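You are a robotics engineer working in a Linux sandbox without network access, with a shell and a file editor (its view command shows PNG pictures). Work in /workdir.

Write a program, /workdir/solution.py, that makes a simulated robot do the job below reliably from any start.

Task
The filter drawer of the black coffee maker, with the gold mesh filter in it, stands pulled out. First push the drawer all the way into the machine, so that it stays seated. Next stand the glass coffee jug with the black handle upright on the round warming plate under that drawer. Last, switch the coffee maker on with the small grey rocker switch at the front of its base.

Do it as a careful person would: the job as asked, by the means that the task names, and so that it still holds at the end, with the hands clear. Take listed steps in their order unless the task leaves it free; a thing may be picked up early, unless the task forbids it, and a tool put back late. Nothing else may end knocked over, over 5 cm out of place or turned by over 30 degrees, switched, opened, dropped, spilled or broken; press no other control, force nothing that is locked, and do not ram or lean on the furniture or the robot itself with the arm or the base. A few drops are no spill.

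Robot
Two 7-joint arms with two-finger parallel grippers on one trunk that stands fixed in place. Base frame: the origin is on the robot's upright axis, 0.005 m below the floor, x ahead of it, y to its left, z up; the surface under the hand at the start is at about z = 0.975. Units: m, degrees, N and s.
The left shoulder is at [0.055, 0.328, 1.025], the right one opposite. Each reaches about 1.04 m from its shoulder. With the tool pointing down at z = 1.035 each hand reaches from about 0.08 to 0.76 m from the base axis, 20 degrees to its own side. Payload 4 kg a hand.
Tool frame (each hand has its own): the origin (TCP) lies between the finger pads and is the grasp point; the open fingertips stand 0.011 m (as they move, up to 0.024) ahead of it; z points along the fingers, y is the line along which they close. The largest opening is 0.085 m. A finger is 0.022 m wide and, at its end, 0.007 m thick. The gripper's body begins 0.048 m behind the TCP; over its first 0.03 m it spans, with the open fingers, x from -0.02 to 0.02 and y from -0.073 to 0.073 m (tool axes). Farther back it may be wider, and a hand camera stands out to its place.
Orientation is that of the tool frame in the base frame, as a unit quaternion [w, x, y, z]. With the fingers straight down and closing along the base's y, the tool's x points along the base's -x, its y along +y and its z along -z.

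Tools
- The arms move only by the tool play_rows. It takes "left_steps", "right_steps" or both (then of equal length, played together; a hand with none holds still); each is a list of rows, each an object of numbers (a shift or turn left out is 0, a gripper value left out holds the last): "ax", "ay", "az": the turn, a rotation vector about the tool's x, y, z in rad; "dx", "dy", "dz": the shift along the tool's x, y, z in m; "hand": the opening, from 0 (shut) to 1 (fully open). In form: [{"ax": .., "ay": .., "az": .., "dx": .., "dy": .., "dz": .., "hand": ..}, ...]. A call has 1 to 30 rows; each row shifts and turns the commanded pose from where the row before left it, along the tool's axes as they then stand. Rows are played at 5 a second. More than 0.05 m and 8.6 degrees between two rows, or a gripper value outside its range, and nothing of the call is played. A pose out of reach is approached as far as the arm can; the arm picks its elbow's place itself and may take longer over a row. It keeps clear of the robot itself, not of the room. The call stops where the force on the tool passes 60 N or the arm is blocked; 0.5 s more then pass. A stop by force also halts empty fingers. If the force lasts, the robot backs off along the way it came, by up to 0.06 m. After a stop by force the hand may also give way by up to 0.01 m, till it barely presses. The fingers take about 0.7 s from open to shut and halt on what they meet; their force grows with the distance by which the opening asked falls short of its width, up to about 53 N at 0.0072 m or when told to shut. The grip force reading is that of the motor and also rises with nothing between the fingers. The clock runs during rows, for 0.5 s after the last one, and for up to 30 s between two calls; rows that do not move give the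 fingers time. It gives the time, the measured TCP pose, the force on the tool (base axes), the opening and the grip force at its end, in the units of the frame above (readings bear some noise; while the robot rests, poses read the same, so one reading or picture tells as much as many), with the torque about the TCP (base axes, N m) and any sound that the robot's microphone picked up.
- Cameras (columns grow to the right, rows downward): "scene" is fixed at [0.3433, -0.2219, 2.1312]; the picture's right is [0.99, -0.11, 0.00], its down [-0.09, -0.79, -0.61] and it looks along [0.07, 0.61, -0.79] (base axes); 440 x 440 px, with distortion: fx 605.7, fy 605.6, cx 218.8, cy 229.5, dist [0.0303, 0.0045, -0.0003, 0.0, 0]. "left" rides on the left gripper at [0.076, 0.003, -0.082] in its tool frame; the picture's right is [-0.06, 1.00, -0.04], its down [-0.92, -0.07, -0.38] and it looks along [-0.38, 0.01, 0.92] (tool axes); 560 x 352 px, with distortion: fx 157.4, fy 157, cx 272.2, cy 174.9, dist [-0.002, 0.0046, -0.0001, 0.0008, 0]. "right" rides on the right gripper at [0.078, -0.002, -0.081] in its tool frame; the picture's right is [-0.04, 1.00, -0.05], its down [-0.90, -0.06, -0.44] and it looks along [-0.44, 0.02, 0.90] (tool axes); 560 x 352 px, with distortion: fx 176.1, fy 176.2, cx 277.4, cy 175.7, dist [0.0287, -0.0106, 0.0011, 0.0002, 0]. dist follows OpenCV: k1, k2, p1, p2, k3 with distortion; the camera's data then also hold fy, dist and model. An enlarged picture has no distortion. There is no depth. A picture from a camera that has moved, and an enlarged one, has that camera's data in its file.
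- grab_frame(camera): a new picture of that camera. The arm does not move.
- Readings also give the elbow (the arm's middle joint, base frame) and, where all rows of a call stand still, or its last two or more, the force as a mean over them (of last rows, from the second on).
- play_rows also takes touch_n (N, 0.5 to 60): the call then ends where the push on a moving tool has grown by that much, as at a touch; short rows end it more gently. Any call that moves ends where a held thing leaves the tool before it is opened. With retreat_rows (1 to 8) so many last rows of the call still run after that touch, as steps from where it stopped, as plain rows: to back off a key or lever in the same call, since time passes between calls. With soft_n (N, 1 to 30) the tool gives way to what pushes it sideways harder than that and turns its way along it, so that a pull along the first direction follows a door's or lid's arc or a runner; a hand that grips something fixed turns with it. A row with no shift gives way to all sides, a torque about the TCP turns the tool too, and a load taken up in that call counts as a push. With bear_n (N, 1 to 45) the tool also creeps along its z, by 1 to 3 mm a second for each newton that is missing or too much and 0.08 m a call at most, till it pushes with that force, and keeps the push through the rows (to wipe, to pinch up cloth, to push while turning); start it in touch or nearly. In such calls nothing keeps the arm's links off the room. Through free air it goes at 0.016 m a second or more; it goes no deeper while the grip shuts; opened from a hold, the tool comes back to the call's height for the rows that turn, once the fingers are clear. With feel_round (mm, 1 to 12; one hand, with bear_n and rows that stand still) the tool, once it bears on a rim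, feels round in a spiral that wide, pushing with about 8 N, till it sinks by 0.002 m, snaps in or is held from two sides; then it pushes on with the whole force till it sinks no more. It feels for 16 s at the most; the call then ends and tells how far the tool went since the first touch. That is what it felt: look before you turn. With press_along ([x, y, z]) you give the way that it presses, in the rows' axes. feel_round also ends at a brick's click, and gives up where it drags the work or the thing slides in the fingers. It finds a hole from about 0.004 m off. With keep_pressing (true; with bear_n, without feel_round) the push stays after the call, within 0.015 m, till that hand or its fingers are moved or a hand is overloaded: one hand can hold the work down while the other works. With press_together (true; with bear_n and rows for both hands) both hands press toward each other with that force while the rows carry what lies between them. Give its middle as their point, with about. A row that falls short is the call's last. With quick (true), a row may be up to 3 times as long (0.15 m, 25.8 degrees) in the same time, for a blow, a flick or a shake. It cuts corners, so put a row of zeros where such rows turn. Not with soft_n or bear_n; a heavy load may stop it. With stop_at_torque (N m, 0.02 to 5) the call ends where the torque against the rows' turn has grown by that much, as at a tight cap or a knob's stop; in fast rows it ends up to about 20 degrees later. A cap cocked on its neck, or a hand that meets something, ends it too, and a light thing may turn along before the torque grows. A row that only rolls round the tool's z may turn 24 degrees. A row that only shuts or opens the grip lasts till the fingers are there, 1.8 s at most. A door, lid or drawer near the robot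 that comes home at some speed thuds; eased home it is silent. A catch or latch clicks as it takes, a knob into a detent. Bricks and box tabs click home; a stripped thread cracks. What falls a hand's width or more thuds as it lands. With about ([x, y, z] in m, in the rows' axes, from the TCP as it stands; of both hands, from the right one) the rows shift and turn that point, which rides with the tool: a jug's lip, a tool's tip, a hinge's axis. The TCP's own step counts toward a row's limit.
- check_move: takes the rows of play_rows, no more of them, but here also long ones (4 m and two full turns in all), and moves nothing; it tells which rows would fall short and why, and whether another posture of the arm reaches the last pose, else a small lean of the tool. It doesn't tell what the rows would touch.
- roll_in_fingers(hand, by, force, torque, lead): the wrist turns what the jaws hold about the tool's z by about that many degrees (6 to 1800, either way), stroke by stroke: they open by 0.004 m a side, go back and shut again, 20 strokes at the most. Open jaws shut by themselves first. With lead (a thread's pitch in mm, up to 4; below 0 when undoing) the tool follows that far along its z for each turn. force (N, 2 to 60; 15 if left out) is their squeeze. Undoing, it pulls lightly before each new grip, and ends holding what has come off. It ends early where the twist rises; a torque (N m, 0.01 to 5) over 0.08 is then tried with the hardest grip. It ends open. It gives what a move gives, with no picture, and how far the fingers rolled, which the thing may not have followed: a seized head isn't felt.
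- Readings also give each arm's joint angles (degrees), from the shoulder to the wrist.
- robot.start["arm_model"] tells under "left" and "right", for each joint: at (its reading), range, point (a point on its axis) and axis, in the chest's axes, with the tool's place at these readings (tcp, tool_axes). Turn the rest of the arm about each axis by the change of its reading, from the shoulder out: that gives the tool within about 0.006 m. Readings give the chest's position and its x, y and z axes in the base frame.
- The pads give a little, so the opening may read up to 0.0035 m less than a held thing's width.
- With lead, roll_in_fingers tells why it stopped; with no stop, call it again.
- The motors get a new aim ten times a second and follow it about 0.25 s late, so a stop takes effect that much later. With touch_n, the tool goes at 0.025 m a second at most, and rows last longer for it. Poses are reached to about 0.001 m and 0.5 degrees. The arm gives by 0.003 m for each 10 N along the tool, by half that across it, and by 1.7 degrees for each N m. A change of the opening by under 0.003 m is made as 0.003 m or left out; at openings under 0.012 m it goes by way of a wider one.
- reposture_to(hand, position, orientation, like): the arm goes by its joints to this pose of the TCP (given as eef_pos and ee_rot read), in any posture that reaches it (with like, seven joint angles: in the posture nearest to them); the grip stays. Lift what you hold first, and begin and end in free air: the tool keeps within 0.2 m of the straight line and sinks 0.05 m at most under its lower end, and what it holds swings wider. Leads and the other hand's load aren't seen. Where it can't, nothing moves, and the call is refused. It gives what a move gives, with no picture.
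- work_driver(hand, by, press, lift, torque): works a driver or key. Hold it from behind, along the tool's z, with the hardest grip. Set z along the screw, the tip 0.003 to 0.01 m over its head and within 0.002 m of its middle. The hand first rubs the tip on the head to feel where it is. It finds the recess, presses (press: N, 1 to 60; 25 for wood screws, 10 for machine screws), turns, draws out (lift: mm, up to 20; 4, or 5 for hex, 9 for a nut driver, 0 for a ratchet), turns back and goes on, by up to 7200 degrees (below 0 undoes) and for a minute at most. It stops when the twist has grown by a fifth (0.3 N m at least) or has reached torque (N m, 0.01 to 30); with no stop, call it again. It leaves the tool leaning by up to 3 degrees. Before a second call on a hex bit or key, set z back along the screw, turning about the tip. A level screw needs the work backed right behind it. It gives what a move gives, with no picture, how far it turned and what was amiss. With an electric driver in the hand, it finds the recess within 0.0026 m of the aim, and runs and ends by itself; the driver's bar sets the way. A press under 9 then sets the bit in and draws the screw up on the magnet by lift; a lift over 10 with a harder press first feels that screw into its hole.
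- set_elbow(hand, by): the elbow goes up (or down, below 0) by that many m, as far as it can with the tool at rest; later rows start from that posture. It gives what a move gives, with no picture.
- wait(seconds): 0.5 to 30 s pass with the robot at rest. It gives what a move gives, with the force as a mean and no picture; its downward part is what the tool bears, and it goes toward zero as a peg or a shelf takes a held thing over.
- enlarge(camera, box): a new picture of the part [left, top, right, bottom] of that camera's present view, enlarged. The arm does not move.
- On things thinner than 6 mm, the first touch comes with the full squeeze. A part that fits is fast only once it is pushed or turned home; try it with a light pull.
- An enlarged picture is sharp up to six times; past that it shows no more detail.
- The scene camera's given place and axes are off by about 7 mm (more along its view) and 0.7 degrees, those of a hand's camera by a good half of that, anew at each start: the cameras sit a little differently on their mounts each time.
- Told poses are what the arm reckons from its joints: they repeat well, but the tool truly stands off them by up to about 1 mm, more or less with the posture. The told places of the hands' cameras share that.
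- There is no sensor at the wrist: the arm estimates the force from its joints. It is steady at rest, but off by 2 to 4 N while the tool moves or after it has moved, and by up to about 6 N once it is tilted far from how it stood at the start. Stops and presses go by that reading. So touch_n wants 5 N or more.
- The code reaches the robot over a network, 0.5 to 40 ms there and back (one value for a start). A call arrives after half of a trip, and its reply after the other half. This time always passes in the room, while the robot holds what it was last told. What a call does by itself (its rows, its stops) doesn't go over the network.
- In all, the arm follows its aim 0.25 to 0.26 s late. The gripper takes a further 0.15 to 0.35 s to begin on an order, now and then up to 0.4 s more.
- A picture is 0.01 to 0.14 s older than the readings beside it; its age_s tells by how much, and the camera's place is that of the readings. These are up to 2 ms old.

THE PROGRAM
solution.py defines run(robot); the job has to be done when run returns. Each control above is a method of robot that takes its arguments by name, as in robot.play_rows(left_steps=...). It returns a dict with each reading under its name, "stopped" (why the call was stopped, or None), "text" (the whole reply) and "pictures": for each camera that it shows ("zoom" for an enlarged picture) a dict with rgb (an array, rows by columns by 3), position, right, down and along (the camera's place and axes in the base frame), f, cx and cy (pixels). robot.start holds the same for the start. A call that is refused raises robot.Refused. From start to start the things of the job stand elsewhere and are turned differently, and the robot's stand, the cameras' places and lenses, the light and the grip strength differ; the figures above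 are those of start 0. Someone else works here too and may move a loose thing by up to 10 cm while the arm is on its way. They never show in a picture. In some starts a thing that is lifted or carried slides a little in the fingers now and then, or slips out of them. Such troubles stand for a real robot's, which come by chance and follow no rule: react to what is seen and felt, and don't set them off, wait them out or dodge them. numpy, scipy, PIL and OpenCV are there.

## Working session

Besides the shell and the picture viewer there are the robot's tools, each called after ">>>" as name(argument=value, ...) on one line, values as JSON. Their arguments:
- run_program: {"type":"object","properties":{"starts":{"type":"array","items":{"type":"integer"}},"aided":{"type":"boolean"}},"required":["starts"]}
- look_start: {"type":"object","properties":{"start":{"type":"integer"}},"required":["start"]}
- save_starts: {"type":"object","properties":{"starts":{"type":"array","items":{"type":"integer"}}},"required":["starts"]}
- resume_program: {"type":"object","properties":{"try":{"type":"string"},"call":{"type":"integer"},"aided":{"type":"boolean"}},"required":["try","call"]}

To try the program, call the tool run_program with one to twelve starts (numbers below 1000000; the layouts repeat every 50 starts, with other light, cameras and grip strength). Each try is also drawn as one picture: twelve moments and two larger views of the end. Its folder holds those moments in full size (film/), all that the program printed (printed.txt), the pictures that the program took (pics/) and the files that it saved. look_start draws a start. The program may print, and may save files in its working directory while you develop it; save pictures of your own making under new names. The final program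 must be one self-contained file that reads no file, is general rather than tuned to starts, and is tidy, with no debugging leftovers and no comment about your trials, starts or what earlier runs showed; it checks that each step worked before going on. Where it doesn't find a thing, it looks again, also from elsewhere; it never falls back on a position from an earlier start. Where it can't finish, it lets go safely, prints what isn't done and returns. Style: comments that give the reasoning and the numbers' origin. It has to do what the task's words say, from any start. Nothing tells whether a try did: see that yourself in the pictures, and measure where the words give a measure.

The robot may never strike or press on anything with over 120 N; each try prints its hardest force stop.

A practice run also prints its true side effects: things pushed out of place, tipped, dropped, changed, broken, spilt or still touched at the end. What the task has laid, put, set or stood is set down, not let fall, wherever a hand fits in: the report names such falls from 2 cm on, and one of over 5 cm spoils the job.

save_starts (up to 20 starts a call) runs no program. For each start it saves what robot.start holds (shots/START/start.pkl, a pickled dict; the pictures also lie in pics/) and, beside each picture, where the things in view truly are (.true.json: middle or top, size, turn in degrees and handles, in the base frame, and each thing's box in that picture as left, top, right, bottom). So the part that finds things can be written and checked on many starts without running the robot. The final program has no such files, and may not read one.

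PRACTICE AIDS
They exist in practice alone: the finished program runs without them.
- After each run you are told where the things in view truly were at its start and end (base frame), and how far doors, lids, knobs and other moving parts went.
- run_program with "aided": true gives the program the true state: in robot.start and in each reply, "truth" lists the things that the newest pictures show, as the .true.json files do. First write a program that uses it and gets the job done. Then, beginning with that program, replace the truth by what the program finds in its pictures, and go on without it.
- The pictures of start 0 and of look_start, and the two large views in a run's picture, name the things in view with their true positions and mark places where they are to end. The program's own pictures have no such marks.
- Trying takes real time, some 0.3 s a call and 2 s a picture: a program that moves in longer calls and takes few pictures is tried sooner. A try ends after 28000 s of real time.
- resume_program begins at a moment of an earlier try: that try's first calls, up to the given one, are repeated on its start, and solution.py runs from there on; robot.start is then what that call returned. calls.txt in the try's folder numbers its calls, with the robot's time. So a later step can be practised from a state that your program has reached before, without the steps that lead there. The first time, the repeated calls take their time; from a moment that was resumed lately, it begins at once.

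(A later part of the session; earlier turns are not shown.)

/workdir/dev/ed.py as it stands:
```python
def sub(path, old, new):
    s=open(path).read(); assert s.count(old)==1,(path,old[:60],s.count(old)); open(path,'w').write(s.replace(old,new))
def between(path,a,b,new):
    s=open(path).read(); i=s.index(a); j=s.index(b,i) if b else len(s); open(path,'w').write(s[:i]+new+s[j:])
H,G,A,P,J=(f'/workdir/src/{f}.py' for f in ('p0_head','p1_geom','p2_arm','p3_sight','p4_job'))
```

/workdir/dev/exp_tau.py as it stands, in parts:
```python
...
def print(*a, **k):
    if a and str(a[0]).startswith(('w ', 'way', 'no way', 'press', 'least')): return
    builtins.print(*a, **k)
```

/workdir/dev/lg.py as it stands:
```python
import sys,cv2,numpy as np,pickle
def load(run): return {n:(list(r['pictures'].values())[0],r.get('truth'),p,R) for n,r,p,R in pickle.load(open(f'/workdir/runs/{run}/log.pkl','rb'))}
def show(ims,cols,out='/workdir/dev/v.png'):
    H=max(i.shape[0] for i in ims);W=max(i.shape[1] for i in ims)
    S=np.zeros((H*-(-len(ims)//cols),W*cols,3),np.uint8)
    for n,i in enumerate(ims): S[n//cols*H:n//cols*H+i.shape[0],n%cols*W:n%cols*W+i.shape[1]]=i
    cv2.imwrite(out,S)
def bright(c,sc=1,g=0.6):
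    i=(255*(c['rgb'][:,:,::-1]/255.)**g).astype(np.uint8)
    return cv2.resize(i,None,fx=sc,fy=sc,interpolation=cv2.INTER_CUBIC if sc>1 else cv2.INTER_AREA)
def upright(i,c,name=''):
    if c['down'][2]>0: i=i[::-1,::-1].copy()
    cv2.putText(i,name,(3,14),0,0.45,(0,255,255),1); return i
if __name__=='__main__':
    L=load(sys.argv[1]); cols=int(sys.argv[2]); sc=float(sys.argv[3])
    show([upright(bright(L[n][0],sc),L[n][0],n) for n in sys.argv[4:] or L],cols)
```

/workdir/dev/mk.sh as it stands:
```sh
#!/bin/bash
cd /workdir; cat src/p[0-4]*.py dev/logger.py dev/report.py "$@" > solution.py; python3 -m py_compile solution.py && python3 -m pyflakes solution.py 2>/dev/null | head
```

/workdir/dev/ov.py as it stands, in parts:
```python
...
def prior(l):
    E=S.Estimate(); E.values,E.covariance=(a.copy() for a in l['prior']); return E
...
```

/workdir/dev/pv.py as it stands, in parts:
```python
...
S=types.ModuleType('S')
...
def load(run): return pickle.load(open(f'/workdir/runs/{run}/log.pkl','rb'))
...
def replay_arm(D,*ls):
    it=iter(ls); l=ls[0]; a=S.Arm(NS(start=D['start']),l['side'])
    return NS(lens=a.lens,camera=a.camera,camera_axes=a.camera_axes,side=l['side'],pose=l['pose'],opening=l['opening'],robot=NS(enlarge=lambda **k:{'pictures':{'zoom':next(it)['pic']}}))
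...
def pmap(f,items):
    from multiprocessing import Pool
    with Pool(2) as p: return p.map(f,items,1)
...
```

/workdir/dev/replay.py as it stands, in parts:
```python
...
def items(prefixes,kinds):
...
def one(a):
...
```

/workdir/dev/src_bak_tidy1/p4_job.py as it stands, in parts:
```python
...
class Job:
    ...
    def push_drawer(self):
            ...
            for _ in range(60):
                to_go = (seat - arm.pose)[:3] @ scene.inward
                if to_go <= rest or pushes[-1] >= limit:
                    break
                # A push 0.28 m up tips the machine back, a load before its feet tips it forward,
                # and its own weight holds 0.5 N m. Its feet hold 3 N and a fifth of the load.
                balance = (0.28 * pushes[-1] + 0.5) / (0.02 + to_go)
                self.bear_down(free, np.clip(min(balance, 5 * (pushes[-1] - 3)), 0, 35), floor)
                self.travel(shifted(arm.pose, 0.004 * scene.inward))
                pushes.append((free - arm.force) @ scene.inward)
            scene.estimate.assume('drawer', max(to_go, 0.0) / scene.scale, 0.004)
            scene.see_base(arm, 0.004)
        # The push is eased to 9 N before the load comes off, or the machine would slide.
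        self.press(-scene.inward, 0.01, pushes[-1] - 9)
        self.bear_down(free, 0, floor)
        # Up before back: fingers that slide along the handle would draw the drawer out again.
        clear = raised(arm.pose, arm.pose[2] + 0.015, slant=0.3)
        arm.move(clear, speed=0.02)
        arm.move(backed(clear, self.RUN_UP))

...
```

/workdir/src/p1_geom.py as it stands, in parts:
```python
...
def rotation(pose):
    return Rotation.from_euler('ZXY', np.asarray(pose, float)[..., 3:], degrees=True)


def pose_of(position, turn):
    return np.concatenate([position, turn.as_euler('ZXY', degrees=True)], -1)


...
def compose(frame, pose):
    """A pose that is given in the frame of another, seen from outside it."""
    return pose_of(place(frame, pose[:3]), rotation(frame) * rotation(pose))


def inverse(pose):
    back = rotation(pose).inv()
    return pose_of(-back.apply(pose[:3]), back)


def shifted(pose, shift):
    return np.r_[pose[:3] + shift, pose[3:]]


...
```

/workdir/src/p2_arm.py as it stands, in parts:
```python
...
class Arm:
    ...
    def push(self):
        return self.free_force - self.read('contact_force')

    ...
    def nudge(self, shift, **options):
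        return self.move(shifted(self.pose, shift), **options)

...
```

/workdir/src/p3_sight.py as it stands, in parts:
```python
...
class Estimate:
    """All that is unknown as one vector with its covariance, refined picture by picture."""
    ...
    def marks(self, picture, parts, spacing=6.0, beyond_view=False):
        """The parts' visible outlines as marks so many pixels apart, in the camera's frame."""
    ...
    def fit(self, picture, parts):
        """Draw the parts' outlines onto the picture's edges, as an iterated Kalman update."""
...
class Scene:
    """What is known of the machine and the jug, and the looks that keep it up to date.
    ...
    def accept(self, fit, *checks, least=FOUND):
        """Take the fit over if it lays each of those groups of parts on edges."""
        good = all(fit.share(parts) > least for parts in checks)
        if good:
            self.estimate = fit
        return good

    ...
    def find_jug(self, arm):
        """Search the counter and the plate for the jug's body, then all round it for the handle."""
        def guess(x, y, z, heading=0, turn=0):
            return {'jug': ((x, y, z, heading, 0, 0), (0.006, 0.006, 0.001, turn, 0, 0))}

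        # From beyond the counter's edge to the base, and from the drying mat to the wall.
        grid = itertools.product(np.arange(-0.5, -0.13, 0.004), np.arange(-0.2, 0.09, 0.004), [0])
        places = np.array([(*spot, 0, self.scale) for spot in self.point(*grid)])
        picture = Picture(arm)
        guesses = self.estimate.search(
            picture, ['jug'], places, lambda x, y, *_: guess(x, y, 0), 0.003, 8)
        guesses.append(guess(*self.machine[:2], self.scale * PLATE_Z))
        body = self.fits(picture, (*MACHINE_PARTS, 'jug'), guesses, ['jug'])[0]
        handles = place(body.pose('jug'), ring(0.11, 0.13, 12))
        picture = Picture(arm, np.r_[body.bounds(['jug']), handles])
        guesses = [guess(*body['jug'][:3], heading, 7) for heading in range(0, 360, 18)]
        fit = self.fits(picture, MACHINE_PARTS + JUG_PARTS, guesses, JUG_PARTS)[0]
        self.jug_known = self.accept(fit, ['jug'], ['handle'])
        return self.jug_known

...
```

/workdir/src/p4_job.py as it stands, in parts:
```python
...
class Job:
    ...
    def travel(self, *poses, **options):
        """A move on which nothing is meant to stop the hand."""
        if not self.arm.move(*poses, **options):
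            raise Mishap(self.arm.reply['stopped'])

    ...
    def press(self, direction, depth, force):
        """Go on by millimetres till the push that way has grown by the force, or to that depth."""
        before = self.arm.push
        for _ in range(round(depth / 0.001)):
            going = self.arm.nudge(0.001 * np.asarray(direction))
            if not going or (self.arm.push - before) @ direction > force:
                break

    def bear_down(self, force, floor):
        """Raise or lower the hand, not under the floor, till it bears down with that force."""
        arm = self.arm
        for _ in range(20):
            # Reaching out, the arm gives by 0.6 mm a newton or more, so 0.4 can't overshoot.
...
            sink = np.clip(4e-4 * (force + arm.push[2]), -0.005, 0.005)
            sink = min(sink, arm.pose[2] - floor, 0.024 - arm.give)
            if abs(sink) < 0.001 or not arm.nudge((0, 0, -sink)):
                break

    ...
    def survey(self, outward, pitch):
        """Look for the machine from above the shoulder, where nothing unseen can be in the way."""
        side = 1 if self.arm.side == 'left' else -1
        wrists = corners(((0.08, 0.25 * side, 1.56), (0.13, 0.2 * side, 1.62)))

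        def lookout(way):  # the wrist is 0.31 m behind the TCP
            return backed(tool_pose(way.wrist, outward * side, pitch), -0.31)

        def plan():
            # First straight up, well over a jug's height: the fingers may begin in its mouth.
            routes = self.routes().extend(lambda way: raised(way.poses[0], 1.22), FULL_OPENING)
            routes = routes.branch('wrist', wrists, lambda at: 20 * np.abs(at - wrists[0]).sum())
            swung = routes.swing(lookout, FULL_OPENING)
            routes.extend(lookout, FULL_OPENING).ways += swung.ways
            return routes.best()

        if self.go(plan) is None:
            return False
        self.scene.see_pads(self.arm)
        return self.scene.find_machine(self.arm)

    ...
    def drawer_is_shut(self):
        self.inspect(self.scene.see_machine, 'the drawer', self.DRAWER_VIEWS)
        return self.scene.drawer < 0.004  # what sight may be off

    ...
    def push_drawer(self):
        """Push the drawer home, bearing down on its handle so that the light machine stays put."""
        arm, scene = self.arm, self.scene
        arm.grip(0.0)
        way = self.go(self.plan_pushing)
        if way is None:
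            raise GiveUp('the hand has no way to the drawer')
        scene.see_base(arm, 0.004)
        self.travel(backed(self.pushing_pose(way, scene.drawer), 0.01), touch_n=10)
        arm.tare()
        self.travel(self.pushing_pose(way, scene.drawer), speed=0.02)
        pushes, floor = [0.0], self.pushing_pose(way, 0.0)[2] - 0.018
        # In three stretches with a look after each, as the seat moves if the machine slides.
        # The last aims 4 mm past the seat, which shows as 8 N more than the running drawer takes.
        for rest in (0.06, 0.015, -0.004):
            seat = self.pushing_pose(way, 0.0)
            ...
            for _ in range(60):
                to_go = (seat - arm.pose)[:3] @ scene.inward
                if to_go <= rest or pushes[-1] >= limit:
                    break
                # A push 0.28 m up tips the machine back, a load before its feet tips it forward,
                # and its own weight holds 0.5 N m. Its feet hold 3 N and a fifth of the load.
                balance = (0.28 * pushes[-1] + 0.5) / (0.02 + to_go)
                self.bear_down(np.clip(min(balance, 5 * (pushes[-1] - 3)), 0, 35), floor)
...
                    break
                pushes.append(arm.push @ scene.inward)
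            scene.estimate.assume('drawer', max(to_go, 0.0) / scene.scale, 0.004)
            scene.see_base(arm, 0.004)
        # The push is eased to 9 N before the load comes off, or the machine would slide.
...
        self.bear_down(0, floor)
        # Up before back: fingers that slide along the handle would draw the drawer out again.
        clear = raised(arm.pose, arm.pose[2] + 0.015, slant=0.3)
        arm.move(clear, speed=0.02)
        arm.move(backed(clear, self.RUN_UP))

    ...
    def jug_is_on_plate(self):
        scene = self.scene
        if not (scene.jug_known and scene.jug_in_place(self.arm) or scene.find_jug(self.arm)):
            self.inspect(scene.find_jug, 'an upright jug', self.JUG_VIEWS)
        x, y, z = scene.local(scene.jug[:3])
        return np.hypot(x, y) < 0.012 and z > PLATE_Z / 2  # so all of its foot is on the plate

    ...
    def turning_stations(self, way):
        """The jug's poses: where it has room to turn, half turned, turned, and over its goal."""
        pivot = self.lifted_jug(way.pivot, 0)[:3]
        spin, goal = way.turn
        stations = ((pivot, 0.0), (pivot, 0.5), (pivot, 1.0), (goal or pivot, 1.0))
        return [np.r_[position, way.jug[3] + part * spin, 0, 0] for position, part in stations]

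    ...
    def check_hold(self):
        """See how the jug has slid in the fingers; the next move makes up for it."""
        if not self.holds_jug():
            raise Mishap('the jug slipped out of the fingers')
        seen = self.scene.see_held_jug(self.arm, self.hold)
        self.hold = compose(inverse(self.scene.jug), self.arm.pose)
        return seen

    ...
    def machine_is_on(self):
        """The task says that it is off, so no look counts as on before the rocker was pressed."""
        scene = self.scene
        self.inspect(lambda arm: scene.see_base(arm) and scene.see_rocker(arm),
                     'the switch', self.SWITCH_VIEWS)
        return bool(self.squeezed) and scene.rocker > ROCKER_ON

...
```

View /workdir/dev/v.png

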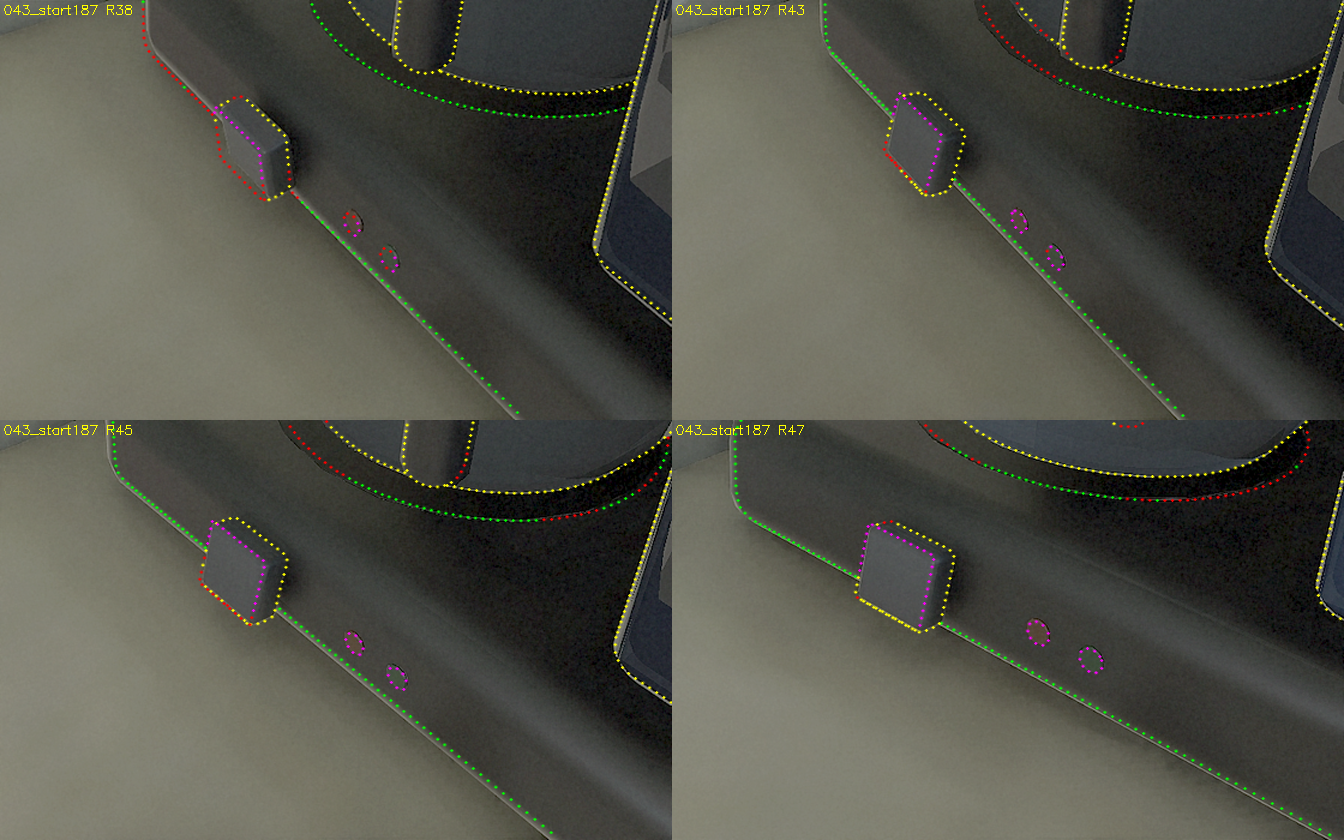

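```bash
cd /workdir && python3 - <<'EOF'
import sys; sys.path.insert(0,'dev')
from ed import *
sub(J,"0.026 - arm.give","0.024 - arm.give")
sub(J,"""            # It counts as blocked once it gives by about 3 cm.
""","""            # It counts as blocked once it gives by about 3 cm, which leaves 6 mm for the push.
""")
sub(J,"""                self.travel(shifted(arm.pose, 0.004 * scene.inward))
                pushes.append(arm.push @ scene.inward)
""","""                if not arm.nudge(0.004 * scene.inward):
                    break
                pushes.append(arm.push @ scene.inward)
""")
sub(J,"self.press(-scene.inward, 0.01, pushes[-1] - 9)","self.press(-scene.inward, 0.01, arm.push @ scene.inward - 9)")
EOF
dev/mk.sh; cat dev/pv.py | head -60
```

```text
"""Perception bench on logged pictures."""
import sys,pickle,types,glob,cv2,numpy as np,warnings,time
sys.path.insert(0,'/workdir/dev')
from lg import show,bright,upright
from types import SimpleNamespace as NS
np.set_printoptions(precision=2,suppress=True,linewidth=200)
S=types.ModuleType('S')
for f in ('p0_head','p1_geom','p2_arm','p3_sight'): exec(compile(open(f'/workdir/src/{f}.py').read(),f'/workdir/src/{f}.py','exec'),S.__dict__)
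a=open('/workdir/dev/aided_scene.py').read(); exec(a[a.index('def true_state'):a.index('class Scene')])
def load(run): return pickle.load(open(f'/workdir/runs/{run}/log.pkl','rb'))
def picture(D,l):
    arm=NS(lens=D['start']['pictures'][l['side']],side=l['side'],pose=l['pose'],opening=l['opening'],robot=NS(enlarge=lambda **k:{'pictures':{'zoom':l['pic']}}))
    return S.Picture(arm)
def set_truth(E,l,sd=0.0):
    m,k,d,j,r=true_state(l['T']); E.assume('machine',S.shifted(m,(0,0,-S.COUNTER_HEIGHT*k)),np.array((1,1,1,200,0,0))*sd); E.assume('scale',k,2*sd); E.assume('drawer',d,0); E.assume('rocker',r,0)
    E.assume('jug',S.shifted(j,(0,0,-m[2])),np.array((1,1,0,600,0,0))*sd)
def overlay(E,P,parts,sc=2,name='',marks=None,g=0.55):
    M=E.marks(P,parts) if marks is None else marks; im=bright(P.data,sc,g)
    if marks is None or 'pads' not in parts:
        nan=cv2.resize(np.isnan(M.level).astype(np.uint8),im.shape[1::-1],interpolation=0); cv2.drawContours(im,cv2.findContours(nan,cv2.RETR_LIST,1)[0],-1,(255,120,0),1)
    for i,(p,s) in enumerate(zip(P.pixels(P.data,M.points),M.shades)):
        c={-1:(0,255,0),0:(0,255,255),1:(255,0,255)}[s]
        if hasattr(M,'met') and M.met[i]<0.5: c=(0,0,255)
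        cv2.circle(im,tuple(int(v) for v in ((p+0.5)*sc-0.5)*16),14,c,-1,cv2.LINE_AA,4)
    return upright(im,P.data,name)
RUNS=[r.split('/')[-2] for r in sorted(glob.glob('/workdir/runs/*/log.pkl')) if r.split('/')[-2][:3] in ('011','012','016','017','018','021','022')]
def calibrated(D):
    E=S.Estimate()
    for l in [l for l in D['log'] if l['name']=='pads' and l['opening']>0.08][:3]: E.fit(picture(D,l),['pads'])
    return E
def truth_sheet(items,cols=2,sc=1.4,parts=('machine','drawer','rocker','jug')):
    ims=[]
    for r,name,n in items:
        D=load(r); E=calibrated(D); l=[l for l in D['log'] if l['name']==name][n]; set_truth(E,l); ims.append(overlay(E,picture(D,l),parts,sc,f'{r} {name}'))
    show(ims,cols)
def ba_sheet(items,cols=2,sc=1.4):
    import ba; ba.build(); mounts=pickle.load(open('/workdir/dev/mounts.pkl','rb')); ims=[]
    for r,name,n in items:
        D=load(r); E=S.Estimate(); E.values[:12]=mounts[r.split('_')[1]]; l=[l for l in D['log'] if l['name']==name][n]; set_truth(E,l); ims.append(overlay(E,picture(D,l),ba.parts_of(l),sc,f'{r} {name}'))
    show(ims,cols)
S.Estimate.machine_pose=lambda self:self.pose('machine')
def replay_arm(D,*ls):
    it=iter(ls); l=ls[0]; a=S.Arm(NS(start=D['start']),l['side'])
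    return NS(lens=a.lens,camera=a.camera,camera_axes=a.camera_axes,side=l['side'],pose=l['pose'],opening=l['opening'],robot=NS(enlarge=lambda **k:{'pictures':{'zoom':next(it)['pic']}}))
SHARES=[]
_acc=S.Scene.accept
def _accept(self,fit,*checks,**k): SHARES.append([round(float(fit.share(p)),2) for p in checks]); self.last=fit; return _acc(self,fit,*checks,**k)
S.Scene.accept=_accept
def pmap(f,items):
    from multiprocessing import Pool
    with Pool(2) as p: return p.map(f,items,1)
LATEST=list({r.split('_')[1]:r for r in RUNS}.values())
```

```bash
cd /workdir/dev && cat ov.py | head -20; cat > fuzz.py <<'EOF'
from ov import *
import traceback,copy,collections
D=load('043_start56'); L=D['log']
def trial(seed):
    r=np.random.default_rng(seed); l=copy.deepcopy(L[r.integers(6,len(L))]); mode=seed%4
    if mode in (0,1):   # the camera looks somewhere else
        T=S.Rotation.random(random_state=seed) if mode==0 else S.Rotation.from_rotvec(r.normal(size=3)*0.5)
        for k in ('right','down','along'): l['pic'][k]=T.apply(l['pic'][k])
        c=np.array(l['pic']['position']); l['pose']=S.pose_of(c+T.apply(l['pose'][:3]-c),T*S.rotation(l['pose']))
    if mode==2: l['pic']['rgb']=np.full_like(l['pic']['rgb'],r.choice([0,90,255]))
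    if mode==3: l['pic']['rgb']=L[r.integers(len(L))]['pic']['rgb'][::-1].copy()
    sc=S.Scene(); sc.estimate=prior(L[-1]); sc.jug_known=True; arm=replay_arm(D,*[l]*9)
    name=('see_machine','see_base','see_rocker','find_jug','jug_in_place','see_held_jug','find_machine')[seed//4%7]
    with warnings.catch_warnings(record=True) as W:
        warnings.simplefilter('always')
        try: res=bool(getattr(sc,name)(arm,*([S.compose(S.inverse(sc.jug),arm.pose)] if 'held' in name else [])))
        except Exception as e: res=repr(e)[:70]+' @'+' '.join(f.name for f in traceback.extract_tb(e.__traceback__) if 'src' in f.filename)
    return name,mode,res,tuple({str(w.message)[:40] for w in W})
for k,v in sorted(collections.Counter(pmap(trial,range(int(sys.argv[1]),int(sys.argv[2])))).items(),key=str):
    if k[2] is not False or k[3]: print(v,k)
EOF
time OMP_NUM_THREADS=1 timeout 550 python3 fuzz.py 0 112
```

```text
"""ov.py cols scale RUN idx...: logged pictures with the prior's (p) or the truth's outline."""
from pv import *
def prior(l):
    E=S.Estimate(); E.values,E.covariance=(a.copy() for a in l['prior']); return E
if __name__=='__main__':
    ims=[]
    for a in sys.argv[3:]:
        if 'start' in a: D=load(a); L=D['log']; print(' '.join(f"{i}:{l['name'].split('<')[0][4:]}" for i,l in enumerate(L))); continue
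        i=int(a.strip('t')); l=L[i]; E=prior(L[min(i+1,len(L)-1)])
        if 't' in a: set_truth(E,l)
        ims.append(overlay(E,picture(D,l),S.MACHINE_PARTS+S.JUG_PARTS*bool(E['jug'].any()),float(sys.argv[2]),a))
    if ims: show(ims,int(sys.argv[1]))
1 ('find_jug', 0, True, ())
1 ('find_machine', 0, True, ())
1 ('find_machine', 3, True, ())
1 ('jug_in_place', 3, True, ())
real	2m58.315s
user	5m8.154s
sys	0m27.636s
```

```bash
cd /workdir/dev && sed -i "s/    return name,mode,res,/    if res is True: res=(seed,{str(p):(int((sc.estimate.fitted.parts==p).sum()),round(float(sc.estimate.share([p])),2)) for p in set(sc.estimate.fitted.parts)},l['box'])\n    return name,mode,res,/" fuzz.py && time OMP_NUM_THREADS=1 timeout 550 python3 fuzz.py 0 112
```

```text
Traceback (most recent call last):
  File "/workdir/dev/fuzz.py", line 20, in <module>
    for k,v in sorted(collections.Counter(pmap(trial,range(int(sys.argv[1]),int(sys.argv[2])))).items(),key=str):
                      ~~~~~~~~~~~~~~~~~~~^^^^^^^^^^^^^^^^^^^^^^^^^^^^^^^^^^^^^^^^^^^^^^^^^^^^^^
TypeError: unhashable type: 'dict'

real	2m57.937s
user	5m7.601s
sys	0m28.077s
```

```bash
cd /workdir/dev && cat > nm.py <<'EOF'
from replay import *
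N=[]
_a2=S.Scene.accept
def acc(self,fit,*checks,**k): N.append([int(np.isin(fit.fitted.parts,p).sum()) for p in checks]); return _a2(self,fit,*checks,**k)
S.Scene.accept=acc
def f(a): N.clear(); ok=one(a)[0]; return a[0],ok,N[0] if N else None
R=pmap(f,items(['043'],'MFJHBR'))
for k in 'MFJHBR':
    X=np.array([n for kk,ok,n in R if kk==k and ok]); print(k,len(X),X.min(0),np.median(X,0))
EOF
OMP_NUM_THREADS=1 timeout 550 python3 nm.py
```

```text
M 26 [97 75] [228.  94.]
F 8 [114  10] [122.   41.5]
J 32 [181] [224.5]
H 32 [124] [140.]
B 46 [99] [222.5]
R 13 [59] [78.]
```

```bash
cd /workdir/dev && sed -i "s/res=(seed,\(.*\),l\['box'\])/res=str((seed,\1,l['box']))/" fuzz.py && OMP_NUM_THREADS=1 timeout 550 python3 fuzz.py 0 112
```

```text
1 ('find_jug', 0, "(96, {'handle': (11, 0.75), 'jug': (55, 0.73)}, [145, 76, 371, 218])", ())
1 ('find_machine', 0, "(24, {'machine': (87, 0.72), 'drawer': (49, 0.83)}, [91, 0, 460, 232])", ())
1 ('find_machine', 3, "(111, {'rocker': (13, 0.27), 'machine': (49, 0.67), 'drawer': (128, 0.73)}, [91, 0, 459, 231])", ())
1 ('jug_in_place', 3, "(75, {'machine': (128, 0.43), 'jug': (38, 0.65), 'handle': (26, 0.89), 'rocker': (24, 0.21), 'drawer': (8, 0.32)}, [111, 82, 460, 301])", ())
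```

```bash
cd /workdir/dev && cat > nm.py <<'EOF'
from replay import *
_fit=S.Estimate.fit
def fit(self,picture,parts): self.pic=picture; return _fit(self,picture,parts)
S.Estimate.fit=fit
def f(a):
    r=one(a); E=one.sc.last
    return a,r[0],round(r[1],2),round(r[5]),int((E.fitted.parts=='jug').sum()),round(len(E.marks(E.pic,['jug']).points)/len(E.marks(E.pic,['jug'],beyond_view=True).points),2)
R=pmap(f,items(['036','037','038','039','04'],'F'))
print(len(R),sum(r[1] for r in R))
for r in sorted(R,key=lambda r:r[4]):
    if r[4]<105 or r[5]<0.8 or not r[1] or r[3]>6: print(*r)
EOF
OMP_NUM_THREADS=1 timeout 570 python3 nm.py
```

```text
83 70
('F', '037_start14', 20) False 0.31 3 31 0.22
('F', '042_start187', 21) False 0.59 240 45 0.35
('F', '038_start30', 20) True 0.87 1 49 0.4
('F', '041_start54', 16) True 0.93 1 57 0.4
('F', '040_start36', 16) True 0.93 2 66 0.5
('F', '039_start36', 16) True 0.93 1 68 0.51
('F', '042_start137', 31) True 0.7 1 80 0.66
('F', '037_start16', 16) True 0.89 2 81 0.57
('F', '038_start30', 16) True 0.91 2 81 0.65
('F', '038_start22', 16) True 0.9 1 82 0.64
('F', '040_start2', 16) True 0.94 1 83 0.61
('F', '041_start52', 16) True 0.91 2 91 0.56
('F', '042_start87', 22) False 0.32 2 95 0.56
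('F', '039_start34', 20) True 0.93 1 98 0.7
('F', '041_start50', 16) True 0.87 1 98 0.67
('F', '043_start56', 16) True 0.82 1 114 0.79
('F', '043_start137', 21) False 0.51 340 117 0.81
('F', '042_start187', 27) False 0.65 17 126 0.91
('F', '039_start32', 20) False 0.67 1 129 0.85
('F', '043_start187', 26) True 0.88 1 130 0.76
('F', '038_start28', 16) False 0.59 4 133 1.0
('F', '039_start28', 16) False 0.61 2 133 1.0
('F', '037_start18', 16) True 0.8 1 134 0.74
('F', '042_start237', 22) True 0.88 1 138 0.79
('F', '039_start36', 20) False 0.63 32 142 1.0
('F', '040_start2', 20) False 0.61 11 147 0.84
('F', '041_start50', 20) False 0.67 24 159 1.0
('F', '040_start39', 16) False 0.57 22 165 1.0
('F', '039_start32', 22) False 0.67 0 180 1.0
```

```bash
cd /workdir && python3 - <<'EOF'
import sys; sys.path.insert(0,'dev')
from ed import *
sub(P,"""        self.jug_known = self.accept(fit, ['jug'], ['handle'])
""","""        # The body has some 130 marks; under half of them, at the view's edge, may match by chance.
        in_view = np.count_nonzero(fit.fitted.parts == 'jug') > 60
        self.jug_known = in_view and self.accept(fit, ['jug'], ['handle'])
""")
EOF
dev/mk.sh; awk 'length>100' src/*.py
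```

```text
(no output)
```

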